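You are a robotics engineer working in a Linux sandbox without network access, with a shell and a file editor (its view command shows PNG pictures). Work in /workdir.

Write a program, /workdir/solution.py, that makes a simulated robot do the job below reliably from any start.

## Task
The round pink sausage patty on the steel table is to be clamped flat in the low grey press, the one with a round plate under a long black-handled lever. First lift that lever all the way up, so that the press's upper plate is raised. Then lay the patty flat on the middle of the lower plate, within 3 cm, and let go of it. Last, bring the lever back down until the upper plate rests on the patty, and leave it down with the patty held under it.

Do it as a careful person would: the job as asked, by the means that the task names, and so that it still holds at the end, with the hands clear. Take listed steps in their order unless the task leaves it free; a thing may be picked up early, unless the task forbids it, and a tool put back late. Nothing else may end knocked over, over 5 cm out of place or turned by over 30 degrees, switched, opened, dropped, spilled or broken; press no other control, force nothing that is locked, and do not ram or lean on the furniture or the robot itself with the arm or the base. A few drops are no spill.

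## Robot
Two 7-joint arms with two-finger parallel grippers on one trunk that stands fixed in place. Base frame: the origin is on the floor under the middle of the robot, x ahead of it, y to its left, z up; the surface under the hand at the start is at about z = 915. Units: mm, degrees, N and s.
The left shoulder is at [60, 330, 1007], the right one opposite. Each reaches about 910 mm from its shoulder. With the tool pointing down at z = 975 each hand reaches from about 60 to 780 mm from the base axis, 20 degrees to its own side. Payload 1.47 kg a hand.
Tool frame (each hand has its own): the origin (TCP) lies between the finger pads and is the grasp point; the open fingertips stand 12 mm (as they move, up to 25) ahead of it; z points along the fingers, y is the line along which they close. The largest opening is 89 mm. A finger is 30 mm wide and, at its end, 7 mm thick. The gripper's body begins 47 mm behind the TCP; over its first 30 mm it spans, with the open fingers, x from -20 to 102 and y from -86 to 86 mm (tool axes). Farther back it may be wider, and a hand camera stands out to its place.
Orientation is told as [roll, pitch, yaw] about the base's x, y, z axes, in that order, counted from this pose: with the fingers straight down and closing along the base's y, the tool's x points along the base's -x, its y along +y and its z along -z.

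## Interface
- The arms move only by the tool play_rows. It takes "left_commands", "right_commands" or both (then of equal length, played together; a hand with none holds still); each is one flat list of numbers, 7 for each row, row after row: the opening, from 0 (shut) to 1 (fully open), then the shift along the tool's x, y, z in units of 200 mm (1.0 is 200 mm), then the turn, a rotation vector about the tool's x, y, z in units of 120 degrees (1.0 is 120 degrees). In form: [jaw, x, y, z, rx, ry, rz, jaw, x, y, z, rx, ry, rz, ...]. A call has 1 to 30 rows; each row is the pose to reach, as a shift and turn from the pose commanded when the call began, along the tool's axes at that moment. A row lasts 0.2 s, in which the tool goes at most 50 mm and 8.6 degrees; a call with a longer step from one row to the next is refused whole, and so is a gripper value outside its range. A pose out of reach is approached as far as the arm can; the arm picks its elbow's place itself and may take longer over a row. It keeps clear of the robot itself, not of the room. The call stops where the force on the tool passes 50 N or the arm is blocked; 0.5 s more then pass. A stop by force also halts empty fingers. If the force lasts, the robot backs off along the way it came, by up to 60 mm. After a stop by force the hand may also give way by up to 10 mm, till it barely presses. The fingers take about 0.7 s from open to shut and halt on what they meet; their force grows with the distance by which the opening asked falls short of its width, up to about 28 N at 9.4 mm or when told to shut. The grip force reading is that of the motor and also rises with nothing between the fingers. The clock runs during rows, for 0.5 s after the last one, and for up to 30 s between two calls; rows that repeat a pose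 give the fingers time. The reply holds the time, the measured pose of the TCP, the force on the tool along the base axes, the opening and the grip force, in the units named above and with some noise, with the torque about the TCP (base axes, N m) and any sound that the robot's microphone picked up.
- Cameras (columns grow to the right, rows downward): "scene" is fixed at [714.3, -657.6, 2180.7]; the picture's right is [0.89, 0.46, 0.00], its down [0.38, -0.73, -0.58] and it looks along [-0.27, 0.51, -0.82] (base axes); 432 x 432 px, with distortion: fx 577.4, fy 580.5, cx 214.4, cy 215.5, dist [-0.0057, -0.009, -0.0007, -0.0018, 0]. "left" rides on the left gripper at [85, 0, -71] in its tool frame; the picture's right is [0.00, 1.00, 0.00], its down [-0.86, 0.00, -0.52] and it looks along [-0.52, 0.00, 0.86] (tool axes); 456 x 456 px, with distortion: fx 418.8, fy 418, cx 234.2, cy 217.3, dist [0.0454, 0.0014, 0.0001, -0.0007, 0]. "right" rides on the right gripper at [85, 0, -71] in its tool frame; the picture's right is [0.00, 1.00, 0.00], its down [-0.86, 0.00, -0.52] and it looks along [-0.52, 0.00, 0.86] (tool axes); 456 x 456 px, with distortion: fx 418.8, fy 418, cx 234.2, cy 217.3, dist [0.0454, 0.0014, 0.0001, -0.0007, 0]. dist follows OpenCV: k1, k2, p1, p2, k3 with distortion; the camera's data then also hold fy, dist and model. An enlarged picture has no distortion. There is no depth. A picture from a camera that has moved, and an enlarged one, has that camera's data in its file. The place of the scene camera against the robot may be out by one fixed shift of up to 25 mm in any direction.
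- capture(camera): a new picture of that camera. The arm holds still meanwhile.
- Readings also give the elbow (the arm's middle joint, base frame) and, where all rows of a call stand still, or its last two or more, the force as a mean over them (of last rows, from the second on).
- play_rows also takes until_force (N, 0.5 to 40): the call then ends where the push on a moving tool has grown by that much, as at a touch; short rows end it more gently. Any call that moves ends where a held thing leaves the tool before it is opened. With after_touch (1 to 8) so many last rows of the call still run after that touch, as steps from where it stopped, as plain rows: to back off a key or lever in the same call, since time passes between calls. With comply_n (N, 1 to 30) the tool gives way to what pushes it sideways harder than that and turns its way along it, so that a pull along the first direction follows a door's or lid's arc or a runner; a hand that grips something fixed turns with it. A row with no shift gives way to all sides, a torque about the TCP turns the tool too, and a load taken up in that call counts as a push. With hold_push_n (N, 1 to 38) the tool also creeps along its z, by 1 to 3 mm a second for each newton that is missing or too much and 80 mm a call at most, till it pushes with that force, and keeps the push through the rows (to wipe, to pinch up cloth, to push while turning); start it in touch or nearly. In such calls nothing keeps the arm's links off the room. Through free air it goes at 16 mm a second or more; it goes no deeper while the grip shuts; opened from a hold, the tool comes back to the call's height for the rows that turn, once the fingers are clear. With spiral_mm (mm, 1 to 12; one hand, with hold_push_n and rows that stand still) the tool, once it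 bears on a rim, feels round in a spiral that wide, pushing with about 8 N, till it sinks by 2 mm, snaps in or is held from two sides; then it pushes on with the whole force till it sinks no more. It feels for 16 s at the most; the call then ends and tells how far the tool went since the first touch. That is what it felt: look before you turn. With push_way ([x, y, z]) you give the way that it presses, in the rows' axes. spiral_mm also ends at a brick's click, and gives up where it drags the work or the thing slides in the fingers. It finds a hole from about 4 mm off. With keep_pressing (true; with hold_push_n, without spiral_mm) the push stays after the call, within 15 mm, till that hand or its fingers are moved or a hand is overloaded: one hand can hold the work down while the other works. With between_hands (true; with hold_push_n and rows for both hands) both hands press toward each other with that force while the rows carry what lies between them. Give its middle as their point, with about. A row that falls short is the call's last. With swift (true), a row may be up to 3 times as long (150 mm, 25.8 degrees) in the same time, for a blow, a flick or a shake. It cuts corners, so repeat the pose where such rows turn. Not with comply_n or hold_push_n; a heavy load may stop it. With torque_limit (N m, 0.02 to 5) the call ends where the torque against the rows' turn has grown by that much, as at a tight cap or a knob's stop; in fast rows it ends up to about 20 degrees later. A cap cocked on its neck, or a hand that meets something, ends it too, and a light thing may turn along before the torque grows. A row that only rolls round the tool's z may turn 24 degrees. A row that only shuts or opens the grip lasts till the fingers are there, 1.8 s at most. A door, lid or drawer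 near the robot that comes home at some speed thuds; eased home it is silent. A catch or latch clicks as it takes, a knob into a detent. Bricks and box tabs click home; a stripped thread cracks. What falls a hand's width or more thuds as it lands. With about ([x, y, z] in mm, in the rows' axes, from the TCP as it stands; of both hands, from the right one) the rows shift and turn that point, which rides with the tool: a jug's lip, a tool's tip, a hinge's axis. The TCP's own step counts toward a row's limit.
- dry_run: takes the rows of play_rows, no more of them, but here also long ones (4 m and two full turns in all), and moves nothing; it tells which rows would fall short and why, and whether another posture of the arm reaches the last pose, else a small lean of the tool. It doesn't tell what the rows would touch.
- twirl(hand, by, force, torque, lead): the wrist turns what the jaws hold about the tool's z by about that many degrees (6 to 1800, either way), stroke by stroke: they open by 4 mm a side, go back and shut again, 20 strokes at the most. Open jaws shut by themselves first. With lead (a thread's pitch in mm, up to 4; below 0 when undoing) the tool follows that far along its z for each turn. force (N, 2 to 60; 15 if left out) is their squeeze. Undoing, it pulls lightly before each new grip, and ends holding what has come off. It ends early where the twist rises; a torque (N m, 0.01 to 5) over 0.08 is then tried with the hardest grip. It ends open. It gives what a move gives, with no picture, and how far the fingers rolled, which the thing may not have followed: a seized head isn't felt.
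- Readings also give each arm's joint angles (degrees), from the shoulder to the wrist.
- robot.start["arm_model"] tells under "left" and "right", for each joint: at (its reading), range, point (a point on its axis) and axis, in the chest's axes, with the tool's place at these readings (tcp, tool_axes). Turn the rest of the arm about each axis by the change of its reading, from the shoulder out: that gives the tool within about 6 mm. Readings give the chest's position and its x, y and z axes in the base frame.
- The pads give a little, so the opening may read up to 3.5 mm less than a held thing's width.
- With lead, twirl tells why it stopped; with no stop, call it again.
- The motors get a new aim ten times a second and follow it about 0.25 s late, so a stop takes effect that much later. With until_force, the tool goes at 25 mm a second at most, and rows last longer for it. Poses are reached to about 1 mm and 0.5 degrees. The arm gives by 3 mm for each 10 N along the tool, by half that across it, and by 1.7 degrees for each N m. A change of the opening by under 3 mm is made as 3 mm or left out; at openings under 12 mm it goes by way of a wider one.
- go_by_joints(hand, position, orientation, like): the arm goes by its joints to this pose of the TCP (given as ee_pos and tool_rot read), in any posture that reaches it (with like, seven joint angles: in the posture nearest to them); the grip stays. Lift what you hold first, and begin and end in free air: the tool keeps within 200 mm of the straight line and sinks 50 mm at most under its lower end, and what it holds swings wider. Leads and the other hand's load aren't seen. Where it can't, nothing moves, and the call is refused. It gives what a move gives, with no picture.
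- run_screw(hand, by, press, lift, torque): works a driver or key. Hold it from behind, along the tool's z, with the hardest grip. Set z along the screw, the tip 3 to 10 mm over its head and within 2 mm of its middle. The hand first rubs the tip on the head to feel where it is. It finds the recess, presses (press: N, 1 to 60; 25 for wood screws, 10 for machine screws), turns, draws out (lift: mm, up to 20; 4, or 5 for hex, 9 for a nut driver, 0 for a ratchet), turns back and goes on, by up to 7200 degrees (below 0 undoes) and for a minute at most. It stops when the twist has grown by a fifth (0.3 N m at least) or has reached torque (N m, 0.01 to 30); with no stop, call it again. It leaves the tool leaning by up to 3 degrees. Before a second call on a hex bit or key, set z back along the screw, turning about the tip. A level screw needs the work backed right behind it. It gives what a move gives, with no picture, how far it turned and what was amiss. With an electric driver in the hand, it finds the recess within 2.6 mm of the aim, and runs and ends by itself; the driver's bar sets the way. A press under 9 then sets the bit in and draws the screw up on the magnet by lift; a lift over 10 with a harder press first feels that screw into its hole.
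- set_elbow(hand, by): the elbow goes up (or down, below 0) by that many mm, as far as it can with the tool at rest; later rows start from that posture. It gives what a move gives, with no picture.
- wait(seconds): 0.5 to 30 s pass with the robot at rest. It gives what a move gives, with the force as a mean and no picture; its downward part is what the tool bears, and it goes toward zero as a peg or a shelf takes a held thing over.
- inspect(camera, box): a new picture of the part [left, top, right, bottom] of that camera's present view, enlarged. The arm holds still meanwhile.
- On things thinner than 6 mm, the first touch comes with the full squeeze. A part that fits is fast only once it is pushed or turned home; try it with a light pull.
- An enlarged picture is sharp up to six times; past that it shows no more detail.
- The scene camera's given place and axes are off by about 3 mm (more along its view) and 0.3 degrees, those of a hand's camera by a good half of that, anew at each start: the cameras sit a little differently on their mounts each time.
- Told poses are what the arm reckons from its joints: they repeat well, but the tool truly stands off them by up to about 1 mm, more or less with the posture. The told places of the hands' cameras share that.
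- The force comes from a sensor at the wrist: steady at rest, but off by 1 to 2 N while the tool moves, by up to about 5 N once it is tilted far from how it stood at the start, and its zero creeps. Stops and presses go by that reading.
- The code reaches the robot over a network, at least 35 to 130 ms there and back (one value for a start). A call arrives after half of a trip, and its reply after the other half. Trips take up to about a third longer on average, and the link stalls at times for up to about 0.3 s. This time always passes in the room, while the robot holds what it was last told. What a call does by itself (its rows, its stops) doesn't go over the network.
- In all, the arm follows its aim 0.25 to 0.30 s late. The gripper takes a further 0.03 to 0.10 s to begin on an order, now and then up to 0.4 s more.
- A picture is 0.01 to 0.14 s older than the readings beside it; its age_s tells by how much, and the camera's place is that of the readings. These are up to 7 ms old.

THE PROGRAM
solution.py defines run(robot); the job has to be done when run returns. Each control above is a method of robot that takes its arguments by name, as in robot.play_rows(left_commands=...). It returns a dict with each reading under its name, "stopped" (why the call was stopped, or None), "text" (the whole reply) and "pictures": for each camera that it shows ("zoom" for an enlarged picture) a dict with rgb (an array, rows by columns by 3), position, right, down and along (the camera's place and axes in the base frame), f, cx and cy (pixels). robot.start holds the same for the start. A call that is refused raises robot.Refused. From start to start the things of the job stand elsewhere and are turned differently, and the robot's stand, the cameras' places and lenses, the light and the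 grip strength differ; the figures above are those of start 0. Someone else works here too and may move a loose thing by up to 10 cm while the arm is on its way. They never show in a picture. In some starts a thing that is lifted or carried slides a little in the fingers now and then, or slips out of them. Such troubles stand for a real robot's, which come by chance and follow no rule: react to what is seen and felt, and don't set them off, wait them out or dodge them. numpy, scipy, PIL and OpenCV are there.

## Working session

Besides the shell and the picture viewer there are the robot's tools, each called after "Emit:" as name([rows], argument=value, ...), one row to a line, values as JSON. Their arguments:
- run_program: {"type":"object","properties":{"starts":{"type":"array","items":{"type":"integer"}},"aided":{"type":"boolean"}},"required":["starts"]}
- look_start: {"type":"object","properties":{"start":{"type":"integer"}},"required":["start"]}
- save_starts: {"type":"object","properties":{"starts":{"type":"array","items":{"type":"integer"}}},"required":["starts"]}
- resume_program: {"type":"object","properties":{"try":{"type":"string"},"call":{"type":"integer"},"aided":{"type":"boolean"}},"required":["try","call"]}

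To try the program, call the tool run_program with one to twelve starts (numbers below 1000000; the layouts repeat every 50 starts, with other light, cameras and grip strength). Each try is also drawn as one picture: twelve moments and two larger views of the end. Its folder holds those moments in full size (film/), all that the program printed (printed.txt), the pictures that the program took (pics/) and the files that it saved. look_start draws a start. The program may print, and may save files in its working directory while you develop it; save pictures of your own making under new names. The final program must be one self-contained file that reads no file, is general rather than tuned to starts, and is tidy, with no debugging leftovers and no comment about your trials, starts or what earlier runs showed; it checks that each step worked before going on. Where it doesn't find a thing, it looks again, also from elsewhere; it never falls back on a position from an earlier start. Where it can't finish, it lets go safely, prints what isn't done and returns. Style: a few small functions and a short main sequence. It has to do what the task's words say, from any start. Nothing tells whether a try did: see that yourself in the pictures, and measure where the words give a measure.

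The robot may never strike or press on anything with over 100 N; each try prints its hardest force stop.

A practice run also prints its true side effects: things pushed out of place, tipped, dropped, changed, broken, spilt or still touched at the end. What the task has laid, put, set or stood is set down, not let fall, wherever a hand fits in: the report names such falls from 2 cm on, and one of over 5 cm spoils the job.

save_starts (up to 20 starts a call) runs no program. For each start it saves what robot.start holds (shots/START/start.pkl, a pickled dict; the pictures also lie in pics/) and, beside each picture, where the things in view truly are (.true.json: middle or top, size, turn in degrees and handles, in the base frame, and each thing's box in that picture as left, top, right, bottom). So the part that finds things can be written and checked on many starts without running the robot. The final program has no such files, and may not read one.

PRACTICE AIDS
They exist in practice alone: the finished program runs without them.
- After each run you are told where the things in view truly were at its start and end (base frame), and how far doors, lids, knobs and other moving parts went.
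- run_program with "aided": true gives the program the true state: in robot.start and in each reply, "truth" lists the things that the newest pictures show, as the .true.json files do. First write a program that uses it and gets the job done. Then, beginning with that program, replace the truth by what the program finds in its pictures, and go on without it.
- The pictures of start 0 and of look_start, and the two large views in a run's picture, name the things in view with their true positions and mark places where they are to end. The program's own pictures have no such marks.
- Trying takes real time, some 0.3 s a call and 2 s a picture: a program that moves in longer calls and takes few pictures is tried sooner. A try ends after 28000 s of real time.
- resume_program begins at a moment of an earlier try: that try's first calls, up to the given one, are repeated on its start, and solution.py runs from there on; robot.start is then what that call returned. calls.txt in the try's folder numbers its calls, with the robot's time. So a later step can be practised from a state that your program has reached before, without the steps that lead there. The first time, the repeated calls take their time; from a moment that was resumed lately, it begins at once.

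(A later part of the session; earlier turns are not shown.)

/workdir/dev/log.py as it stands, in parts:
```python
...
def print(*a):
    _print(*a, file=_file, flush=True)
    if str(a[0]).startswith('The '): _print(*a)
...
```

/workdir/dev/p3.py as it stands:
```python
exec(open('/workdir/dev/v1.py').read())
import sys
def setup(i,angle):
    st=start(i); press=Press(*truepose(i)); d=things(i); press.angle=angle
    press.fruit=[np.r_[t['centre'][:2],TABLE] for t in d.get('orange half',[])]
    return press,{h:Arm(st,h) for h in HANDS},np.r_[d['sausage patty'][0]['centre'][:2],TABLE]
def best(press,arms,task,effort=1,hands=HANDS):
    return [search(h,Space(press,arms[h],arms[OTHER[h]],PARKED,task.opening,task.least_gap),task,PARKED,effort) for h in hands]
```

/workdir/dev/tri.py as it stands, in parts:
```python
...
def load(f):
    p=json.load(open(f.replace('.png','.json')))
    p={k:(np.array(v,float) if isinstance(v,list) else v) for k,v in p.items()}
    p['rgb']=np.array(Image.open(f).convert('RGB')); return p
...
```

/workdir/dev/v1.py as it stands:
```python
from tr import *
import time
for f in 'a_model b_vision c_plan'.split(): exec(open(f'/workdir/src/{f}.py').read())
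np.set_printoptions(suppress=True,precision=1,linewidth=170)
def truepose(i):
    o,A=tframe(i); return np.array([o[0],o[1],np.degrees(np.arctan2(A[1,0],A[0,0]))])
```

```bash
cd /workdir && cat dev/h1.py dev/h2.py build.sh dev/sub.py dev/lg.sh; ls runs | tail -20; ls dev
```

```text
exec(open("p3.py").read())
import glob,re
st=start(0); arms={h:Arm(st,h) for h in HANDS}
num=lambda s: np.array([float(x) for x in re.findall(r'-?\d+\.?\d*',s)])
rows=[]
for f in sorted(glob.glob('/workdir/runs/0[1234]*/log.txt')):
    i=int(f.split('start')[1].split('/')[0]); last={h:np.array(start(i%50)[h+'_joint angles']) for h in HANDS}
    for l in open(f):
        if 'go_by_joints REFUSED' in l and "'like'" in l:
            h=re.search(r"'hand': '(\w+)'",l)[1]; q=num(l.split("'like'")[1])[:7]
            if len(q)==7: rows.append(('REF',f[14:-8],l.split()[0],h,q,last[h],l.split('REFUSED')[1][:30]))
            continue
        m=re.match(r'#\d+ (go_b|play) (\w+) [\d.]+ ([lr]) (\[.*?\]) (\[.*?\]) F.* q (\[.*?\])',l)
        if not m: continue
        h={'l':'left','r':'right'}[m[3]]; q=num(m[6])
        if m[1]=='go_b':
            dq=int(m[2][2:])
            if dq>100 and 'stopped' not in l:
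                ax=Rotation.from_euler('xyz',num(m[5]),degrees=True).as_matrix()@TOOL_DOWN
                w,miss=arms[h].solve(last[h][None],num(m[4])[None],ax[None],30)
                rows.append(('FLIP',f[14:-8],l.split()[0],h,w[0],last[h],dq))
            else: rows.append(('OK',f[14:-8],l.split()[0],h,q,last[h],dq))
        last[h]=q
pickle.dump(rows,open('h1.pkl','wb'))
hb=hand_balls(JAW_OPEN)[FINGER_BALLS-1:]
def own(h,q):
    place,axes,balls=arms[h].pose(q[None])
    g=np.linalg.norm(carried(hb[:,:3],place,axes)[0][:,None]-balls[0,None,:16],axis=2)-hb[:,3,None]-ARM_BALLS[:16,4]
    return g[:,:14].min(), g[-2].min(), g[-2].argmin()
if __name__=='__main__':
  for r in rows:
    if r[0]!='OK': print(r[0],r[1],r[2],r[3][0],r[4].round().astype(int),'from',r[5].round().astype(int),np.round(own(r[3],r[4])),r[6])
  ok=np.array([own(r[3],r[4]) for r in rows if r[0]=='OK']); print(len(ok),np.percentile(ok[:,:2],[0,.1,.5,1,5,20],axis=0))
exec(open("p3.py").read())
st=start(0); arms={h:Arm(st,h) for h in HANDS}
rows=pickle.load(open('h1.pkl','rb'))
rows=[r for r in rows if int(r[2][1:])>1]
bad=np.array([r[0]!='OK' for r in rows]); mid=np.array([r[0]=='OK' and r[6]>19 for r in rows])
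Q=np.array([r[4] for r in rows]); F=np.array([r[5] for r in rows]); H=[r[3] for r in rows]
feat={}
P=np.zeros((len(Q),3));P0=P.copy();A=np.zeros((len(Q),3,3));A0=A.copy();E=P.copy();E0=P.copy();S=np.zeros(len(Q));D=S.copy()
for h in HANDS:
    m=np.array(H)==h
    P[m],A[m],b=arms[h].pose(Q[m]); E[m]=b[:,8]; P0[m],A0[m],b=arms[h].pose(F[m]); E0[m]=b[:,8]
    tcp,tool,points,spins=arms[h].joints(Q[m]); J=np.concatenate([np.cross(spins,tcp[:,None]-points)/300,spins],2); S[m]=np.linalg.svd(J,compute_uv=False)[:,-1]
    D[m]=np.abs(arms[h].solve(F[m],P[m],A[m],15)[0]-Q[m]).max(1)
feat=dict(step=np.abs(Q-F).max(1),dist=np.linalg.norm(P-P0,axis=1),dz=(P-P0)[:,2],rot=np.linalg.norm(spin(np.swapaxes(A0,1,2)@A),axis=1),sing=S*100,D=D,toolz=A[:,2,2]*100,toolx=A[:,2,0]*100,tooly=A[:,2,1]*100,z=P[:,2],ez=E[:,2],dez=(E-E0)[:,2],**{f'q{k+1}':Q[:,k] for k in range(7)},**{f'd{k+1}':(Q-F)[:,k] for k in range(7)})
for k,v in feat.items():
    e=np.percentile(v,np.linspace(0,100,11)); b=np.clip(np.searchsorted(e,v)-1,0,9)
    print(k.ljust(6),' '.join(f'{e[j+1]:.0f}:{bad[b==j].sum()}/{mid[b==j].sum()}' for j in range(10)))
print([ (r[5].astype(int).tolist(),r[6]) for r in rows if r[0]=='OK' and r[6] in (54,92,56)])
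#!/bin/sh
cd /workdir; cat src/a_model.py src/b_vision.py src/c_plan.py src/d_move.py src/e_job.py > solution.py
[ "$1" = final ] || cat dev/log.py >> solution.py
python3 -c "import ast;ast.parse(open('solution.py').read())"
def sub(f, a, b):
    s=open(f).read(); assert s.count(a)==1, (f,a,s.count(a)); open(f,'w').write(s.replace(a,b))
def span(f, a, b, new):
    s=open(f).read(); i=s.index(a); j=s.index(b,i) if b else len(s); open(f,'w').write(s[:i]+new+s[j:])
A,B,C,D,E=['/workdir/src/'+n for n in 'a_model.py b_vision.py c_plan.py d_move.py e_job.py'.split()]
#!/bin/sh
# lg.sh run  -> compact log
sed -E 's/, /,/g; s/ +/ /g; s/\[ /[/g; s/; the commanded.*//; s/stopped in row/STOP/; s/\((left|right) hand\)//' /workdir/runs/$1/log.txt
038_start541
038_start543
038_start557
038_start580
039_start530
040_start530
041_start530
042_start530
043_start530
043_start600
043_start607
043_start612
043_start623
043_start625
043_start630
043_start641
043_start657
043_start673
043_start680
043_start691
cmpq.py
col.py
d41.py
data013.pkl
e1.py
e10.py
e2.py
e3.py
e4.py
e5.py
e6.py
e7.py
e8.py
e9.py
ed1.py
ed2.py
ed3.py
ed4.py
ed5.py
ed6.py
ev.py
ev2.py
ev3.py
ev3r.py
fp.py
fr.py
g1.py
g2.py
g2a.txt
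g2b.txt
g3.py
g3a.txt
g3b.txt
g4.py
g4a.txt
g4b.txt
g5.py
h1.pkl
h1.py
h2.py
kin.py
l1.py
la.pkl
la.py
la2.py
lag.py
lagmax.py
lg.sh
lib0.py
log.py
ov41.py
p1.py
p10.py
p11.py
p12.py
p13.py
p14.py
p15.py
p2.py
p3.py
p4.py
p5.py
p6.py
p7.py
p8.py
p9.py
pk.py
scenefit0.pkl
scenefit1.pkl
sheet.py
sub.py
sw.sh
t1.py
t2.py
t3.py
t4.py
t5.py
t6.py
t7.py
t8.py
t9.py
tq.py
tr.py
tri.py
v1.py
v10.py
v2.py
v2a.txt
v2b.txt
v3.py
v4.py
v5.py
v6.py
v6a.txt
v6b.txt
v7.py
v8.py
v9.py
```

```bash
cd /workdir && cat src/a_model.py
```

```text
"""Raise the press's lever, lay the patty on the lower plate and clamp it there.

Lengths are in mm and angles in degrees. The press's own frame has its origin on the floor
under the hinge: u runs toward the handle, v along the hinge and z up.
"""
from collections import namedtuple
from contextlib import suppress

import cv2
import numpy as np
from scipy.ndimage import map_coordinates
from scipy.spatial.transform import Rotation

HANDS = ("left", "right")
OTHER = {"left": "right", "right": "left"}
TOOL_DOWN = np.diag([-1.0, 1.0, -1.0])
UP = np.array([0.0, 0.0, 1.0])
CAMERA_PLACE = np.array([85.0, 0.0, -71.0])
CAMERA_AXES = np.array([[0, 1, 0], [-0.857, 0, -0.516], [-0.516, 0, 0.857]])
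JAW_OPEN, JAW_PATTY, JAW_CLEAR, JAW_BAR, JAW_CAGE = 89.0, 71.5, 56.0, 42.0, 30.0
PAD_MIDDLE, LEAN_IN = 6.0, 22.0
PARKED = np.array([0.0, -55.0, 0.0, 80.0, 0.0, 135.0, 0.0])

TABLE, BASE_TOP, TABLE_BACK, TABLE_FRONT = 915.0, 925.0, -385.0, 320.0
WORK_MIDDLE = np.array([520.0, 0.0, TABLE])
PLATE, PLATE_RADIUS, NEAR_ENOUGH = np.array([80.0, 0.0, 930.0]), 72.0, 20.0
HINGE = np.array([0.0, 0.0, 962.0])
LEVER_REST, LEVER_UP, LEVER_ON_PATTY, LEVER_EMPTY = 5.0, 100.0, 1.0, -2.0
LEAST_FRICTION, HINGE_FRICTION, BEARING_TORQUE = 600.0, 9000.0, 2000.0
BAR_END, HANDLE_BEND, HANDLE_LENGTH, HANDLE_RADIUS = 233.0, 13.0, 130.0, 11.8
AT_HANDLE, AT_BAR, SHARED_SWING = (28.0, 100.0), (-110.0, -20.0), 35.0
PATTY_RADIUS, PATTY_HEIGHT, TAPER, FRUIT_RADIUS = 38.5, 13.0, 0.095, 37.0
RELAYS = [(u, v, TABLE) for u, v in ((-70, 170), (60, -140), (30, 165), (-65, -150), (200, -140), (200, 150))]
LOOKOUTS = [(u, v, TABLE) for u, v in
            ((20, -200), (-130, -380), (220, -170), (180, 130), (-100, 130), (240, -450), (-230, -120))]

rng = np.random.default_rng(0)


class Trouble(Exception):
    """A step that could not be done."""


# ---------------------------------------------------------------- shapes

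def turn(axis, degrees):
    """Rotation matrices about "x", "y" or "z", one for each angle."""
    angles = np.asarray(degrees, float)
    vectors = np.radians(angles).reshape(-1, 1) * np.eye(3)["xyz".index(axis)]
    return Rotation.from_rotvec(vectors).as_matrix().reshape(angles.shape + (3, 3))


def spin(rotation):
    """The rotation vector of a rotation matrix."""
    return Rotation.from_matrix(rotation).as_rotvec(degrees=True)


def unit(vectors):
    return vectors / np.linalg.norm(vectors, axis=-1, keepdims=True)


def block(u, v, z):
    """A solid is its middle, half sizes, slope and rounding; this one spans three ranges."""
    low, high = np.transpose([u, v, z])
    return (*(low + high) / 2, *(high - low) / 2, 0, 0)


def rod(a, b, radius, half_width=0):
    """A rounded solid from a to b, which have the same v."""
    along = np.subtract(b, a)
    slope = np.arctan2(along[2], along[0])
    return (*np.add(a, b) / 2, np.linalg.norm(along) / 2, half_width, 0, slope, radius)


BASES = [block((-42, 171), (v - 75, v + 75), (TABLE, BASE_TOP)) for v in (0, -420, 341)]
TABLE_TOP = [block((TABLE_BACK, TABLE_FRONT), (-1500, 640), (700, TABLE))]
BENCH = [
    # the press's hinge
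    block((-32, 16), (-33, 33), (925, 979)),
    # the citrus press
    block((-28, 28), (-452, -388), (925, 1152)),
    block((28, 142), (-470, -370), (1035, 1086)),
    rod((12, -420, 1175), (-2, -420, 1245), 14, 26),
    rod((0, -420, 1132), (-45, -420, 1375), 15),
    rod((-45, -420, 1375), (-95, -420, 1490), 17),
    # the can opener
    block((-30, 10), (320, 362), (925, 1255)),
    block((-35, 122), (303, 378), (1105, 1172)),
    block((35, 66), (312, 450), (1172, 1345)),
    # the tray, the tins, the glass, and the appliances past the citrus press
    block((-356, -120), (-285, 45), (915, 940)),
    block((-275, -205), (-235, -5), (940, 958)),
    block((-308, -228), (265, 441), (915, 1030)),
    block((180, 260), (-630, -550), (915, 1002)),
    block((-385, -290), (-1500, -450), (915, 1050)),
    block((-290, 0), (-1500, -600), (915, 1400)),
    block((0, 320), (-1500, -640), (915, 1000)),
]


def on_lever(angle, along, above=0.0, v=0.0):
    """The place, in the press's frame, of a point that rides on the lever."""
    c, s = np.cos(np.radians(angle)), np.sin(np.radians(angle))
    parts = np.broadcast_arrays(along * c - above * s, v, along * s + above * c)
    return HINGE + np.stack(parts, -1)


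def on_handle(angle, along):
    """A point on the lever's axis, counted from the start of its handle."""
    bend = np.radians(HANDLE_BEND) * (along > 0)
    return on_lever(angle, BAR_END + along * np.cos(bend), along * np.sin(bend))


def lever_solids(angle):
    return [rod(HINGE, on_handle(angle, 0), 13, 3),
            rod(on_handle(angle, 0), on_handle(angle, HANDLE_LENGTH - 6), HANDLE_RADIUS),
            rod(on_lever(angle, 47, -14), on_lever(angle, 113, -14), 8, 33)]


def distance(points, solids):
    """How far each point is from the nearest solid, up to 120 mm."""
    u, v, z = points.reshape(-1, 3).T.astype(np.float32, order="C")
    low, high = np.array([[w.min(), w.max()] for w in (u, v, z)]).T
    nearest = np.full(len(u), 120, np.float32)
    for solid in np.array(solids, np.float32):
        middle, half, slope, rounding = solid[:3], solid[3:6], solid[6], solid[7]
        span = (np.linalg.norm(half) if slope else half) + rounding + 120
        if (middle - span > high).any() or (middle + span < low).any():
            continue
        du, dv, dz = u - middle[0], v - middle[1], z - middle[2]
        if slope:
            du, dz = du * np.cos(slope) + dz * np.sin(slope), dz * np.cos(slope) - du * np.sin(slope)
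        out = [np.maximum(np.abs(d) - h, 0) for d, h in zip((du, dv, dz), half)]
        nearest = np.minimum(nearest, np.sqrt(out[0] ** 2 + out[1] ** 2 + out[2] ** 2) - rounding)
    return nearest.reshape(points.shape[:-1])


def rest_height(places):
    """How high a patty's middle lies there: on the table, a base or the lower plate, or across an edge."""
    off_base = distance(places * [1, 1, 0] + TABLE * UP, BASES)
    off_plate = np.linalg.norm((places - PLATE)[..., :2], axis=-1) - PLATE_RADIUS
    return np.maximum(np.interp(off_base, [15, PATTY_RADIUS], [BASE_TOP, TABLE]),
                      np.interp(off_plate, [15, PATTY_RADIUS], [PLATE[2], TABLE]))


class Press:
    """Where the press stands, and what is known to lie around it."""

    def __init__(self, x, y, yaw):
        self.stand = np.array([x, y, yaw])
        self.origin, self.axes = np.array([x, y, 0.0]), turn("z", yaw)
        self.angle, self.friction = LEVER_REST, HINGE_FRICTION
        self.fruit, self.patty, self.vain_pinches, self.doubt = [], None, [], 0

    def to_base(self, points):
        return self.origin + np.asarray(points) @ self.axes.T

    def to_own(self, points):
        return (np.asarray(points) - self.origin) @ self.axes

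    def solids(self, angle=None):
        fruit = [rod(p, p, FRUIT_RADIUS + 2) for p in map(self.to_own, self.fruit)]
        patty = [] if self.patty is None else [(*self.to_own(self.patty), *[PATTY_RADIUS] * 2, PATTY_HEIGHT, 0, 0)]
        return BENCH + fruit + patty + lever_solids(self.angle if angle is None else angle)


# ---------------------------------------------------------------- the robot's body

# link, place from the shoulder with all joints at zero (y counts outward), radius
ARM_BALLS = np.array([
    (0, 0, 0, -200, 58), (0, 0, 0, -110, 58), (1, 0, 0, -20, 62), (2, 0, -78, 10, 52),
    (2, 0, -72, 100, 52), (2, 0, 0, 130, 52), (2, 0, 0, 190, 52), (3, 25, 0, 245, 56),
    (3, 52, 0, 293, 58), (4, 45, 62, 300, 52), (4, 0, 55, 375, 52), (4, -25, 0, 410, 50),
    (5, -25, 0, 475, 48), (5, -25, 15, 535, 52), (5, -25, 35, 590, 52), (5, -25, 30, 635, 56),
    (6, -35, -10, 635, 50), (6, -70, 0, 635, 48), (6, -101, 0, 612, 42), (6, -101, 0, 665, 42)], float)
BALL_KILOS, HAND_KILOS = {5: 1.9, 8: 1.6, 11: 1.7, 14: 1.3, 19: 1.3}, 1.1
GRAVITY = -9.81 * UP
JOINT_TORQUES = 1000 * np.array([48.5, 48.5, 29, 29, 29, 19, 19])
FINGER_BALLS = 14


def fingertip(opening):
    """How far the fingertips stand ahead of the TCP."""
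    return np.sqrt(55 ** 2 - (opening / 2 - 9) ** 2) - 30


def hand_balls(opening):
    """Balls that cover the gripper, fingers first: place, radius and the gap each should keep."""
    half, tip = opening / 2, fingertip(opening)
    fingers = [(x, half + 3.5, max(tip, fingertip(JAW_PATTY)) - 4.5, 4.5, 7) for x in (-11, 0, 11)]
    fingers += [(x, half + 7, tip - back, 8.5, 7) for x in (-7.5, 7.5) for back in (17, 31)]
    body = [(0, half + out, tip - back, 13, 15) for out, back in ((14, 47), (26, 62), (36, 76))]
    body += [(0, 28, -68, 26, 18), (0, 22, -100, 33, 18), (0, 12, -135, 39, 18)]
    middle = [(0, 0, -68, 24, 18), (0, 0, -170, 48, 20), (-42, 0, -93, 22, 15),
              (-42, 0, -110, 22, 15), (93, 0, -82, 21, 18), (65, 0, -105, 12, 18)]
    mirror = np.array([1, -1, 1, 1, 1])
    return np.vstack([fingers, fingers * mirror, body, body * mirror, middle])


def carried(points, place, axes):
    """Points of the tool's frame in the base frame, for many poses at once."""
    return place[..., None, :] + points @ np.swapaxes(axes, -1, -2)


class Arm:
    """Kinematics of one arm, for many postures at once."""

    def __init__(self, start, hand):
        model = start["arm_model"][hand]
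        chest, origin = np.array(start["chest axes"]), np.array(start["chest position"])
        self.at, self.limits = np.array(model["at"]), np.array(model["range"]).T
        self.points = np.array(model["point"]) @ chest + origin
        self.axes = unit(np.array(model["axis"]) @ chest)
        self.tcp = np.array(model["tcp"]) @ chest + origin
        self.tool = Rotation.from_matrix((np.array(model["tool_axes"]) @ chest).T).as_matrix()
        self.shoulder = self.points[0]
        self.link = ARM_BALLS[:, 0].astype(int)
        upright = self.shoulder + ARM_BALLS[:, 1:4] * [1, np.sign(self.shoulder[1]), 1]
        turns, shifts = (part[0, self.link] for part in self.links(np.zeros((1, 7))))
        self.ball_places = np.einsum("bji,bj->bi", turns, upright - shifts)

    def links(self, q):
        """Each link's turn and shift from where it was at the start."""
        turns, shifts = [np.tile(np.eye(3), (len(q), 1, 1))], [np.zeros((len(q), 3))]
        for point, axis, angle in zip(self.points, self.axes, np.radians(q - self.at).T):
            cross, angle = np.cross(np.eye(3), axis), angle[:, None, None]
            joint = np.eye(3) + np.sin(angle) * cross + (1 - np.cos(angle)) * (cross @ cross)
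            turns.append(turns[-1] @ joint)
            shifts.append(shifts[-1] + (turns[-2] - turns[-1]) @ point)
        return np.stack(turns, 1), np.stack(shifts, 1)

    def pose(self, q):
        """The tool's place and axes, and the places of the balls that cover the arm."""
        turns, shifts = self.links(q)
        balls = np.einsum("nbij,bj->nbi", turns[:, self.link], self.ball_places) + shifts[:, self.link]
        return turns[:, 7] @ self.tcp + shifts[:, 7], turns[:, 7] @ self.tool, balls

    def joints(self, q):
        """The tool's place and axes, and each joint's place and axis."""
        turns, shifts = self.links(q)
        points = np.einsum("njab,jb->nja", turns[:, :7], self.points) + shifts[:, :7]
        spins = np.einsum("njab,jb->nja", turns[:, :7], self.axes)
        return turns[:, 7] @ self.tcp + shifts[:, 7], turns[:, 7] @ self.tool, points, spins

    def strength(self, q, force):
        """How many times a force on the tool the joints could bear, on top of the arm's own weight."""
        tcp, tool, points, spins = self.joints(q)

        def torques(at, push, link=7):
            return (np.cross(at[:, None] - points, push[..., None, :]) * spins).sum(2) * (np.arange(7) < link)

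        balls = self.pose(q)[2]
        weight = torques(tcp - 110 * tool[..., 2], HAND_KILOS * GRAVITY)
        weight += sum(torques(balls[:, i], kilos * GRAVITY, self.link[i]) for i, kilos in BALL_KILOS.items())
        load = torques(tcp, force)
        return ((JOINT_TORQUES - weight * np.sign(load)) / np.maximum(np.abs(load), 1)).min(1)

    def solve(self, q, place, axes, rounds):
        """Postures that reach the poses with the least joint motion from q, and how far they miss."""
        for _ in range(rounds):
            tcp, tool, points, spins = self.joints(q)
            effect = np.concatenate([np.cross(spins, tcp[:, None] - points) / 300, spins], 2)
            error = np.c_[(place - tcp) / 300, np.cross(tool, axes, axis=1).sum(2) / 2]
            weight = np.swapaxes(effect, 1, 2) @ effect + 1e-3 * np.eye(6)
            step = np.degrees(effect @ np.linalg.solve(weight, error[..., None]))[..., 0]
            q = np.clip(q + step / np.maximum(1, np.abs(step).max(1, keepdims=True) / 30), *self.limits)
        return q, np.linalg.norm(place - tcp, axis=1) + 100 * np.linalg.norm(tool - axes, axis=(1, 2))

    def spare_reach(self, place, axes):
        """How much farther the wrist could be stretched at these poses."""
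        offset = place - 247 * axes[..., 2] - self.shoulder
        along = (offset * axes[..., 2]).sum(-1)
        across = np.sqrt(np.maximum((offset ** 2).sum(-1) - along ** 2, 0))
        return 646 - np.hypot(along, across - 76)


class Space:
    """What one arm has to keep clear of. Room is 1 where all gaps are as wide as wanted, 0 at a touch."""

    def __init__(self, press, arm, other, other_q, opening, least_gap=0.0):
        self.press, self.arm, self.hand = press, arm, hand_balls(opening)
        self.gaps = np.maximum(self.hand[:, 4], least_gap)
        self.graze = np.outer(self.gaps < 10, 6 * UP)
        place, axes, balls = other.pose(other_q[None])
        hand = carried(np.array([[0, 0, -40], [0, 0, -130], [80, 0, -85]]), place, axes)
        places = press.to_own(np.r_[balls[0], hand[0]])
        self.robot = [rod(p, p, r) for p, r in zip(places, np.r_[ARM_BALLS[:, 4], 90, 65, 35])]
        self.robot += [rod(*press.to_own([[0, 0, 700], [0, 0, 1600]]), 32),
                       rod(*press.to_own([[0, 0, 1660], [0, 0, 1900]]), 130)]

    def hand_room(self, place, axes, angle=None):
        balls = self.press.to_own(carried(self.hand[:, :3], place, axes))
        above = balls[..., 2:] - self.hand[:, 3:4] > BASE_TOP + 1
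        gaps = np.minimum.reduce([distance(balls + self.graze, TABLE_TOP), distance(balls + self.graze * above, BASES),
                                  distance(balls, self.press.solids(angle) + self.robot)])
        return ((gaps - self.hand[:, 3]) / self.gaps).min(1)

    def arm_room(self, q, angle=None):
        place, axes, balls = self.arm.pose(q)
        moving, radius = balls[:, 3:], ARM_BALLS[3:, 4]
        gaps = distance(self.press.to_own(moving), self.press.solids(angle) + self.robot + BASES + TABLE_TOP)
        x, y, z = np.moveaxis(moving, -1, 0)
        gaps = np.minimum.reduce([gaps, x + 330, 780 - np.abs(y), z - 760]) - radius
        body = self.hand[FINGER_BALLS - 1:]
        apart = np.linalg.norm(carried(body[:, :3], place, axes)[:, :, None] - balls[:, None, :14], axis=3)
        own = (apart - body[:, 3, None] - ARM_BALLS[:14, 4]).min((1, 2))
        return np.minimum(gaps.min(1), own) / 40
```

```bash
cd /workdir/dev && time python3 h1.py | cut -c1-200; cat p3.py | head -30; cat log.py
```

```text
REF 013_start23 #21 l [ 27 -29 -46 133  78 101 -65] from [-17 -30 -12 113  62 128 -53] [ 85. 155.  15.]  it found no way there; nothin
REF 013_start23 #61 l [ 39 -24 -74  93  61 125 -64] from [ 66 -12 -98  74  54 125 -85] [ 60. 155.  15.]  it found no way there; nothin
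FLIP 013_start36 #85 l [ 23  -9 -12  87  75  84  61] from [ 20 -20 -12  86  56  96  46] [ 97. 134.  15.] 116
REF 013_start57 #22 l [ 75 -33 -63 101  84 106 -13] from [-35 -18  -4  90  90 153 -20] [ 80. 163.  15.]  it found no way there; nothin
FLIP 013_start57 #161 l [-33 -36   2 121  80 104  19] from [-30 -42   1 106  57 118   6] [ 81. 156.  15.] 183
REF 013_start9 #82 l [-14   7  47  80  51  61  60] from [-9 -8 34 79 38 80 45] [107. 135.  15.]  it found no way there; nothin
REF 016_start30 #21 l [  6   0  -8  71  58 128   2] from [  4 -28  -4  76  29 131   1] [ 57. 161.  15.]  it found no way there; nothin
REF 016_start30 #127 l [ -13   -6  -14  136  107  118 -148] from [ -20  -24  -10  130   88   98 -125] [68. 87. 13.]  it found no way there; nothin
REF 016_start30 #132 l [ -13   -6  -14  136  107  118 -148] from [  -5  -32  -24  145   82  109 -146] [68. 87. 13.]  it found no way there; nothin
REF 016_start30 #137 l [ -13   -6  -14  136  107  118 -148] from [ -27  -22  -10  132   88  112 -147] [68. 87. 13.]  it found no way there; nothin
REF 016_start41 #173 l [ -87    4   98   85   68   50 -101] from [-119  -30   90   54   70   83  -94] [109. 136.  15.]  it found no way there; nothin
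FLIP 016_start41 #478 l [-49  -5 -35  35  97 114 -22] from [-53  -2 -44  31 109 114 -26] [ 72. 163.  15.] 190
REF 016_start7 #79 l [-52 -18  36 105 101  95 -23] from [-30 -16  34  90  65  88 -34] [ 89. 163.  15.]  it found no way there; nothin
REF 016_start7 #80 l [-35 -28  29 113  96  92 -32] from [-30 -16  34  90  65  88 -34] [ 91. 163.  15.]  it found no way there; nothin
FLIP 016_start73 #150 l [ -57  -15   13  107   98  116 -121] from [-67 -28  13  82  85 107 -95] [ 70. 121.  13.] 207
REF 016_start73 #151 l [ -26   -2   -2  132  107  120 -147] from [ 102  -27 -111   70 -111  -86   67] [66. 85. 13.]  it found no way there; nothin
REF 016_start73 #160 l [ -26   -2   -2  132  107  120 -147] from [ -28  -16   -2  128   86   98 -123] [66. 85. 13.]  it found no way there; nothin
REF 016_start73 #164 l [ -26   -2   -2  132  107  120 -147] from [ -13  -17  -25  130   83  116 -156] [66. 85. 13.]  it found no way there; nothin
REF 018_start13 #81 r [ 47 -55  -2 102 -19 117 -43] from [ 50 -31  -2 100 -22 110 -50] [ 69. 161.  15.]  it found no way there; nothin
FLIP 019_start20 #22 l [-79 -62  20 132 104 166 -19] from [-89 -49  20 106  89 171 -19] [ -2. 131.  13.] 196
FLIP 019_start33 #107 l [  0 -18  10  99  74  77  56] from [  0 -27   8  94  55  92  43] [101. 137.  15.] 156
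FLIP 019_start33 #108 l [-29  59 122  61 146 -49 -44] from [-13  45 125  38 138 -78 -70] [ 44. 161.  15.] 127
REF 019_start35 #76 l [-3 -5 21 84 71 74 56] from [  1 -17  13  83  52  88  42] [102. 137.  15.]  it found no way there; nothin
REF 020_start123 #20 l [ 17 -34 -32 102  53 122 -20] from [  9 -45 -16  91  26 128 -10] [ 64. 163.  15.]  it found no way there; nothin
REF 020_start38 #84 l [ 44  24 -31  59  69  77  80] from [ 44  23 -29  47  41  91  45] [101. 122.  15.]  it found no way there; nothin
REF 020_start48 #83 l [ 19  15   1  75  73  60 121] from [ 15  14  18  66  43  79 105] [107.  98.  15.]  it found no way there; nothin
FLIP 027_start130 #22 l [ 11 -18 -14 101  67 105 -30] from [  3 -31  -4  96  39 104 -26] [ 81. 163.  15.] 198
REF 027_start130 #23 l [ 33  -6 -34 105  92 102 -32] from [ -36   20   53   60 -125  -95  164] [ 83. 163.  15.]  it found no way there; nothin
FLIP 027_start130 #136 l [-90 -22  29 106 104 128 -97] from [-97 -23  30  89  92 123 -73] [ 57. 134.  13.] 211
REF 027_start130 #137 l [ -35  -15   -6  122  101  116 -123] from [  90  -25 -105   68 -115  -88   92] [ 70. 118.  13.]  it found no way there; nothin
REF 027_start130 #145 l [  -4  -11  -24  139  105  113 -148] from [  -5  -16  -23  121   86   91 -114] [73. 94. 13.]  it found no way there; nothin
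FLIP 027_start130 #203 l [ 70 -21 -56 107 129 110 -29] from [ 59 -26 -47 101 104 115 -24] [ 76. 163.  15.] 204
REF 027_start130 #246 l [ 21  15 -14  57 114 112 -62] from [ 16 -10 -15  71  87 112 -56] [ 74. 155.  15.]  it found no way there; nothin
REF 027_start157 #50 l [-54 -23  58 126 135  92 -16] from [-16 -19  25 112  92  87  -8] [ 92. 163.  15.]  it found no way there; nothin
REF 027_start173 #109 l [   6   -6  -42  104   88  115 -144] from [  -7   -5  -38   74   71  117 -140] [72. 96. 13.]  it found no way there; nothin
REF 027_start173 #111 l [   6   -9  -51  103   86  116 -139] from [ -10    1  -42   70   64  124 -147] [70. 98. 13.]  it found no way there; nothin
FLIP 027_start173 #113 l [ -11  -28  -16  109   64   80 -134] from [ -13  -14  -21   84   43   98 -141] [ 99. 115.  15.] 180
FLIP 027_start173 #114 l [ -3 -13 -29 117 -91 -76  41] from [  -9    6  -32   73 -103  -94   46] [  5. 128.  13.] 174
REF 028_start157 #22 l [-26 -66  28 136 -53  98 -74] from [-16 -62  18 117 -36 111 -49] [ 87. 151.  15.]  it found no way there; nothin
REF 028_start207 #86 l [-34 -11  35  94  82  83 -68] from [-43 -32  26  95  47 114 -55] [ 97. 153.  15.]  it found no way there; nothin
REF 028_start207 #110 l [ -18    8   31   96   96  110 -107] from [-15 -14  17  90  78 105 -80] [ 77. 132.  15.]  it found no way there; nothin
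REF 028_start207 #111 l [-10  10  50  84  91  85 -72] from [-15 -14  17  90  78 105 -80] [ 96. 152.  15.]  it found no way there; nothin
FLIP 028_start207 #112 l [ -13  -20   18  107  100   84 -113] from [-15 -14  17  90  78 105 -80] [ 97. 129.  15.] 186
REF 030_start207 #35 r [  2 -12  12  86  65  76 -40] from [  4 -26   7  84  42  95 -26] [101. 162.  15.]  it found no way there; nothin
REF 030_start223 #2 r [  26  -59    2  118  -21  109 -156] from [  65  -42  -30   99  -22  117 -148] [78. 94. 13.]  it found no way there; nothin
REF 030_start223 #129 l [-18 -20  42  90 -55 104 107] from [-30  -7  48  67 -30 113 135] [ 81. 104.  15.]  it found no way there; nothin
FLIP 030_start273 #117 l [ -66  -21   15  100   78  121 -126] from [ -92  -36   26   68   44  120 -102] [ 65. 108.  13.] 237
REF 030_start273 #118 l [ -34   -4    4  133  106  119 -146] from [108 -52 -50  58 165 -85 112] [67. 87. 13.]  it found no way there; nothin
REF 030_start357 #87 l [  11   -8  -23  126   91  116 -145] from [   8  -24  -24  128   70  120 -139] [70. 93. 13.]  it found no way there; nothin
FLIP 039_start530 #18 l [ 20 -40 -17 114  58  96 -29] from [  9 -47  -8  97  29 116 -14] [ 88. 163.  15.] 177
REF 039_start530 #146 l [  -8  -11  -20  141  106  114 -149] from [ -28  -24  -13  136   79  110 -117] [73. 92. 13.]  it found no way there; nothin
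REF 039_start530 #149 l [  -8  -11  -20  141  106  114 -149] from [ -38  -34   -1  138   87  104 -149] [73. 92. 13.]  it found no way there; nothin
REF 043_start530 #55 l [ 60 -13 -77  63 125 112 -66] from [ 54  -7 -79  42  97  93 -68] [ 74. 154.  15.]  it found no way there; nothin
REF 043_start530 #151 l [ -20  -14   -9  143  108  112 -148] from [ -19  -31  -10  134   86   84 -134] [74. 95. 13.]  it found no way there; nothin
FLIP 043_start607 #101 l [ -51  -48   11  124   93   97 -106] from [-56 -52   8 113  73 107 -90] [ 87. 133.  15.] 201
REF 043_start623 #19 l [ 32   2 -44  74  70 113 -11] from [ 16 -20 -11  65  36 123  21] [ 73. 163.  15.]  it found no way there; nothin
REF 043_start623 #176 l [  24   -4  -52  132  104  117 -147] from [  22   -8  -56  103   77  118 -114] [69. 89. 13.]  it found no way there; nothin
REF 043_start623 #183 l [  24   -4  -52  132  104  117 -147] from [  20  -11  -51  109   75  118 -151] [69. 89. 13.]  it found no way there; nothin
REF 043_start623 #187 l [  24   -4  -52  132  104  117 -147] from [  -8  -12  -29  128   83  112 -122] [69. 89. 13.]  it found no way there; nothin
FLIP 043_start630 #2 r [  69  -63  -21   97   13  131 -158] from [  65  -42  -30   99  -22  117 -148] [53. 56. 13.] 190
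REF 043_start630 #110 l [ -38   -8    9  138  108  120 -147] from [ -39  -15    4  119   76  103 -154] [66. 84. 13.]  it found no way there; nothin
REF 043_start641 #162 l [ 46 -10 -12  90  74  83  71] from [ 49 -20  -7  87  51  97  65] [ 98. 128.  15.]  it found no way there; nothin
REF 043_start673 #120 l [ -38    3    3   78   72  101 -132] from [ -36    0    5   64   43   97 -139] [ 84. 116.  15.]  it found no way there; nothin
REF 043_start680 #20 l [ 60 -16 -41  94  58 102   7] from [ 55 -30 -20  85  24 102  12] [ 84. 160.  15.]  it found no way there; nothin
REF 043_start680 #24 l [ 52   1 -54  89  92  82 -52] from [ 44   2 -45  77  62  95 -40] [ 98. 159.  15.]  it found no way there; nothin
5722 [[ -9.9  59.1]
 [ 22.2  71.1]
 [ 40.   80.4]
 [ 47.9  84.7]
 [ 47.9 103.2]
 [ 61.3 130.8]]
exec(open('/workdir/dev/v1.py').read())
import sys
def setup(i,angle):
    st=start(i); press=Press(*truepose(i)); d=things(i); press.angle=angle
    press.fruit=[np.r_[t['centre'][:2],TABLE] for t in d.get('orange half',[])]
    return press,{h:Arm(st,h) for h in HANDS},np.r_[d['sausage patty'][0]['centre'][:2],TABLE]
def best(press,arms,task,effort=1,hands=HANDS):
    return [search(h,Space(press,arms[h],arms[OTHER[h]],PARKED,task.opening,task.least_gap),task,PARKED,effort) for h in hands]


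# ---- development logging
import time as _t
_print = print
_file = open('log.txt', 'w')
def print(*a):
    _print(*a, file=_file, flush=True)
    if str(a[0]).startswith('The '): _print(*a)
np.set_printoptions(suppress=True, precision=1, linewidth=200)
class _Log:
    def __init__(s, r): s.r, s.start, s.Refused, s.n = r, r.start, r.Refused, 0
    def __getattr__(s, name):
        def call(**kw):
            s.n += 1
            try: L = getattr(s.r, name)(**kw)
            except s.r.Refused as e:
                print(f'#{s.n}', name, 'REFUSED', e, {k: np.round(v, 1) if isinstance(v, list) and len(v) < 9 else v for k, v in kw.items() if 'commands' not in k}); raise
            if name in ('capture', 'inspect'): print(f'#{s.n}', name, kw, *[(t['name'][-6:], t.get('now'), t['centre']) for t in L.get('truth', []) if t['name'] in ('tortilla press lever', 'sausage patty')]); return L
            h = kw.get('hand') or ('left' if 'left_commands' in kw else 'right')
            x = f"n{len(kw[h + '_commands']) // 7}" if name == 'play_rows' else 'dq%.0f' % np.abs(np.array(kw['like']) - L[h + '_joint angles']).max() if 'like' in kw else ''
            print(f'#{s.n}', name[:4], x, L['time_s'], h[0], L[h + '_ee_pos'], L[h + '_tool_rot'], 'F', L[h + '_force'], 'op', L[h + '_opening'], L[h + '_grip_force'], 'q', np.round(L[h + '_joint angles']).astype(int), (L['stopped'] or '')[:110], *[f"LEVER {t['now']}" for t in L.get('truth', []) if t['name'] == 'tortilla press lever'])
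            if 'short' in L['text']: print('   TEXT', L['text'][:300])
            return L
        return call
def _show(v):
    if isinstance(v, Press): return f'Press {v.stand} fruit {v.fruit}'
    if isinstance(v, Plan): return f'Plan {v.hand} score {v.score:.2f} room {v.room:.2f} choice {(v.choice * 100).round()} q {v.q.round()}'
    if callable(v): return v.__name__
    if isinstance(v, tuple): return '(' + ', '.join(map(_show, v)) + ')'
    return str(v)
def _trace(name, extra=None):
    f = globals()[name]
    def g(*a, **k):
        t = _t.process_time(); v = f(*a, **k)
        print('>>', name, _show(v), extra(*a) if extra else '', f'[{_t.process_time() - t:.1f}s]'); return v
    globals()[name] = g
for _n in 'seat_depth swing_lever feel_lever fit_press lever_angle search find_patty plan_move ease_down lift_patty carry_patty home_in is_clamped'.split(): _trace(_n)
_trace('note_fruit', lambda p, press: press.fruit)
_trace('work_lever', lambda b, press, g: f'angle {press.angle:.1f}')
_fd = find_disc
def find_disc(pic, im, c, r, h):
    v = _fd(pic, im, c, r, h)
    if r == PATTY_RADIUS: print('   disc', v[0], round(v[1], 2))
    return v
_run = run
def run(robot): _run(_Log(robot))
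real	0m1.688s
user	0m1.775s
sys	0m0.112s
```

```bash
cd /workdir/dev && python3 - <<'E'
import pickle, numpy as np
rows=pickle.load(open('h1.pkl','rb'))
dq=np.array([r[6] for r in rows if r[0]=='OK'])
print(np.bincount(dq)[:60])
for r in [r for r in rows if r[0]=='OK' and r[6]>12][:60]: print(r[1],r[2],r[3][0],r[4].astype(int),'from',r[5].astype(int),r[6])
E
python3 h2.py | cut -c1-170
```

```text
[1498 1700  869  549  372  232  111   73   46   27   22   24   17    9
    5    9   12    6   11    4   10    3    5   16    6    6    6    2
    2    3    2    1    3    5    2    2    1    2    0    1    1    1
    0    0    1    0    0    1    0    1    1    1    0    2   21    1
    1    1    1    0]
013_start22 #81 r [ 23 -54   4  80  -8 136  20] from [  8 -34   2  86  -3 114 -34] 23
013_start22 #123 r [-31 -56 -24  93  32 120 -19] from [ 23 -54   4  80  -8 136  20] 53
013_start23 #20 l [-17 -30 -12 113  62 128 -53] from [ 10 -46 -15  98  26 123 -21] 35
013_start30 #104 l [ -6 -67  14 162 -66  50  67] from [-43 -56  39 147  -5  44  22] 57
013_start30 #122 l [-30   2  28  90  13  62 118] from [-35  -8  26 116  15  60 135] 13
013_start36 #9 r [  47    4  -30   41   25  116 -131] from [  52   -3  -26   41    9  117 -136] 20
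013_start41 #148 l [ 92 -44  13  74 -23 152  80] from [-15 -24  16  93  19 109  34] 92
013_start41 #198 l [ 54 -51   9  78 -17 141  46] from [ 26 -32 -12  87  -3 106  12] 54
013_start57 #21 l [-35 -18  -4  90  90 153 -20] from [ 25 -48 -21  87  28 126  -4] 85
013_start57 #67 l [-10 -46 -27  86  54 134 -48] from [ 40 -30 -53  94  53 121 -41] 29
013_start57 #105 r [ 41   2 -16 110  58   5 -93] from [ 42   2 -21  93  30   6 -97] 18
013_start57 #160 l [-30 -42   1 106  57 118   6] from [ -3 -49  -3  94  24 120   8] 23
013_start7 #26 l [-112  -38  103   87  120   66  -30] from [-98 -47  66  82 122  87   5] 26
013_start7 #46 l [-125  -74  101   78  153   66  -44] from [-127  -74  103   77  155   66  -42] 32
013_start7 #47 l [-125  -71  102   78  148   66  -45] from [-125  -74  101   78  153   66  -44] 20
013_start7 #48 l [-124  -70  102   78  143   64  -45] from [-125  -71  102   78  148   66  -45] 33
013_start7 #51 l [-63 -29  55  98  64  72 -23] from [-101  -50   70   97   98   73  -42] 23
013_start7 #61 l [-75 -30  65 100  82  74 -58] from [-71 -36  40 103  71 100 -63] 20
013_start7 #93 l [-108  -42   85   72  113   83  -37] from [-101  -32   53   48   93  105  -21] 13
013_start7 #117 l [ 10 -39 -31 108  98  96 -60] from [-10 -38 -15 102  82 115 -42] 27
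013_start7 #151 l [-98 -41  86  91 108  74 -38] from [-79 -42  51  88  88  97 -20] 16
013_start7 #171 l [-98 -21  98  92  99  54 -62] from [-119  -66  101   96  153   73  -48] 25
013_start73 #86 l [ 54 -51   9  78 -16 142  46] from [  6 -31  -2  94   6 115  18] 54
013_start73 #89 l [-11 -68 -19 107  26 118  36] from [ 35 -64  -2  93  -2 125  52] 30
013_start73 #90 l [-13 -58 -33 102  37 128   5] from [-11 -68 -19 107  26 118  36] 58
013_start80 #22 l [ 26  -2 -25 100  64  46  -8] from [ 26  -7 -22  96  37  50  -5] 16
013_start80 #161 l [ 54 -51   9  78 -16 141  46] from [  9 -29  -6  92  23 128   2] 54
013_start9 #131 l [ 54 -51   9  78 -16 142  46] from [ -4 -31   9  79  29 125   6] 54
016_start12 #84 l [ 29   0 -10  98  79  59  56] from [ 29  -2 -11 101  76  64  28] 15
016_start12 #85 l [ 28   2 -10  96  83  55  83] from [ 29   0 -10  98  79  59  56] 18
016_start30 #25 l [ 21   0 -39  53  32  86 -32] from [ 24  -4 -33  51  21  86  -9] 18
016_start30 #58 l [ 64 -32 -74  84  72 141 -54] from [ 72 -30 -77  86  71 120 -39] 33
016_start30 #59 l [ 37 -48 -43  83  42 131 -39] from [ 64 -32 -74  84  72 141 -54] 20
016_start30 #89 l [-32   2  26 105   2  84  14] from [-32   2  28 104  -1  84   1] 24
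016_start30 #90 l [-33   0  25 106   5  82  27] from [-32   2  26 105   2  84  14] 35
016_start41 #8 r [  33    1   -3   61    7  116 -144] from [  38    4    0   31    0  145 -141] 24
016_start41 #76 l [ 47  33 -57  31  49 108 -87] from [  30   43  -76    9   86  115 -100] 19
016_start41 #157 l [  3   3  -3  45  35 100 -80] from [ 20  17   0  36  14  95 -80] 18
016_start41 #178 l [ -7   2   6  69  37 104 -65] from [ -8  -6   6  75  38  94 -59] 28
016_start41 #194 l [ 38  23 -25  31  21 112 -80] from [ 29  48 -66  14  55 119 -82] 19
016_start41 #196 l [ 23  16  -5  25  36 118 -51] from [ 36  17  -8  12  21 121 -77] 16
016_start41 #250 l [-10  -1 -12  62  76 114 -98] from [  -9   -2  -11   64   76  112 -105] 34
016_start41 #251 l [-12   0 -14  60  78 117 -91] from [-10  -1 -12  62  76 114 -98] 64
016_start41 #306 l [-28   1  37  55  30 103 -44] from [-28   3  38  54  29 102 -57] 39
016_start41 #307 l [-27   0  38  58  27 102 -30] from [-28   1  37  55  30 103 -44] 72
016_start41 #322 l [-145  -30  155   37    7   79  -33] from [-155  -50  146   14   19  101  -56] 28
016_start41 #340 l [ 15  -1 -10  76  71 113 -21] from [ 14  -4 -12  75  75 112 -24] 32
016_start41 #360 l [  35   62  -81   26   52  104 -110] from [  31   56  -73    9   45   95 -130] 16
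016_start41 #419 l [ 37  18 -85  27  75 121 -21] from [ 20  18 -68  36  87 125 -27] 16
016_start41 #420 l [  58   22 -112   19   69  120  -16] from [ 37  18 -85  27  75 121 -21] 26
016_start41 #421 l [  51   37 -110   26   73  118  -41] from [  58   22 -112   19   69  120  -16] 19
016_start41 #451 l [ 34  54 -90  22  76 120  91] from [ 27  64 -97  19  73 118  96] 25
016_start41 #452 l [ 43  42 -68  25  64 118  85] from [ 34  54 -90  22  76 120  91] 37
016_start41 #456 l [-33   2  18  26  51 113 -10] from [-18   8  20  30  41 111  20] 20
016_start41 #457 l [-66  -6  40  30  55 110 -43] from [-33   2  18  26  51 113 -10] 18
016_start41 #471 l [-137  -43   57   21   86  113  -69] from [-153  -67   69   20   88  120  -83] 23
016_start41 #472 l [-113  -22   34   21   87  107  -55] from [-137  -43   57   21   86  113  -69] 44
016_start41 #473 l [-65  -7 -40  22 114 107 -42] from [-113  -22   34   21   87  107  -55] 53
016_start41 #474 l [-56  -3 -66  23 131 112 -36] from [-65  -7 -40  22 114 107 -42] 29
016_start41 #476 l [-52   1 -63  28 127 115 -28] from [-55  -1 -66  26 131 114 -32] 41
step   19:4/28 20:3/2 22:2/3 24:7/6 26:4/5 27:4/4 29:8/6 31:8/11 33:6/3 282:19/58
dist   32:5/17 50:7/10 65:8/6 82:9/6 101:10/12 117:9/6 136:8/6 163:3/12 206:5/12 480:1/39
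dz     -82:3/9 -46:6/2 -25:10/8 -9:8/15 3:6/22 14:18/20 27:7/12 46:3/9 83:3/15 342:1/14
rot    13:1/26 18:0/11 22:5/10 25:3/7 28:4/9 30:7/15 33:5/10 36:13/9 41:15/12 174:12/17
sing   16:3/20 22:5/7 27:4/10 31:10/10 35:7/6 37:4/28 38:0/11 41:7/15 45:11/7 59:14/12
D      1:21/18 2:2/7 3:3/10 5:3/9 7:5/3 9:4/2 11:5/6 16:8/2 22:4/7 302:10/62
toolz  -99:0/5 -97:0/5 -94:0/12 -93:1/26 -90:1/3 -84:1/5 -71:0/12 -47:2/25 -18:22/19 98:38/14
toolx  -32:10/7 -12:1/8 3:4/3 14:1/7 24:0/4 34:2/31 38:0/7 51:6/12 68:4/20 100:37/27
tooly  -30:31/17 -15:2/2 -4:1/4 -0:0/15 3:0/30 14:1/11 26:2/8 46:7/15 72:7/10 100:14/14
z      1053:0/9 1144:0/2 1215:0/2 1253:17/9 1285:2/8 1317:7/12 1345:12/11 1355:3/35 1388:10/12 1756:14/26
ez     1217:5/18 1225:1/15 1244:1/31 1256:0/10 1269:3/8 1280:4/4 1289:4/6 1297:8/4 1302:15/25 1305:24/5
dez    -34:6/45 -20:2/5 -11:5/6 -6:3/7 -1:10/14 3:11/13 9:5/14 17:11/6 32:8/4 161:4/12
q1     -58:4/22 -29:12/14 -12:13/11 0:7/8 3:2/1 10:3/6 19:3/2 31:9/12 47:6/12 146:6/38
q2     -55:4/15 -50:1/34 -43:1/10 -35:2/10 -26:5/10 -14:13/8 -2:27/6 10:8/24 23:2/1 72:2/8
q3     -33:15/20 -15:10/13 -6:9/9 0:5/6 2:3/2 9:2/35 18:7/10 33:6/8 56:5/6 162:3/17
q4     56:1/20 70:4/9 79:4/33 81:1/10 86:3/6 90:3/8 96:5/8 106:12/16 122:10/14 169:22/2
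q5     -13:5/36 -3:0/15 0:0/2 6:0/3 16:1/4 27:0/6 42:0/9 64:6/13 90:19/18 163:34/20
q6     62:5/13 76:1/13 86:10/6 96:3/6 105:10/8 112:5/7 118:19/17 124:7/6 131:4/7 171:1/43
q7     -107:27/11 -77:3/6 -53:7/12 -35:4/18 -20:7/17 -5:5/7 0:0/1 30:3/15 67:5/28 162:4/11
d1     -19:7/22 -12:2/4 -7:2/4 -4:3/8 -1:7/10 1:4/13 4:9/6 8:12/4 15:9/6 189:10/49
d2     -18:4/39 -12:6/5 -8:2/5 -4:3/8 -1:4/14 2:5/9 5:4/14 9:7/14 15:14/7 95:16/11
d3     -15:9/20 -8:6/16 -4:6/11 -2:5/15 0:8/10 3:8/11 6:6/8 10:7/8 16:2/7 109:8/20
d4     -12:1/9 -6:1/14 -3:2/13 -2:1/6 0:2/19 2:4/19 5:11/16 8:3/6 13:9/13 92:31/11
d5     -22:2/29 -12:2/7 -6:1/7 -1:1/20 1:1/8 4:1/10 9:2/5 15:5/11 23:21/12 231:29/17
d6     -16:11/21 -11:8/6 -6:6/13 -2:5/8 1:8/18 3:0/6 7:9/8 11:5/5 18:2/12 206:11/29
d7     -26:11/15 -19:7/3 -10:7/12 -2:12/17 3:7/11 10:11/13 18:7/12 23:1/5 28:1/6 282:1/32
[([-15, -24, 16, 93, 19, 109, 34], 92), ([26, -32, -12, 87, -3, 106, 12], 54), ([6, -31, -2, 94, 6, 115, 18], 54), ([9, -29, -6, 92, 23, 128, 2], 54), ([-4, -31, 9, 79, 2
```

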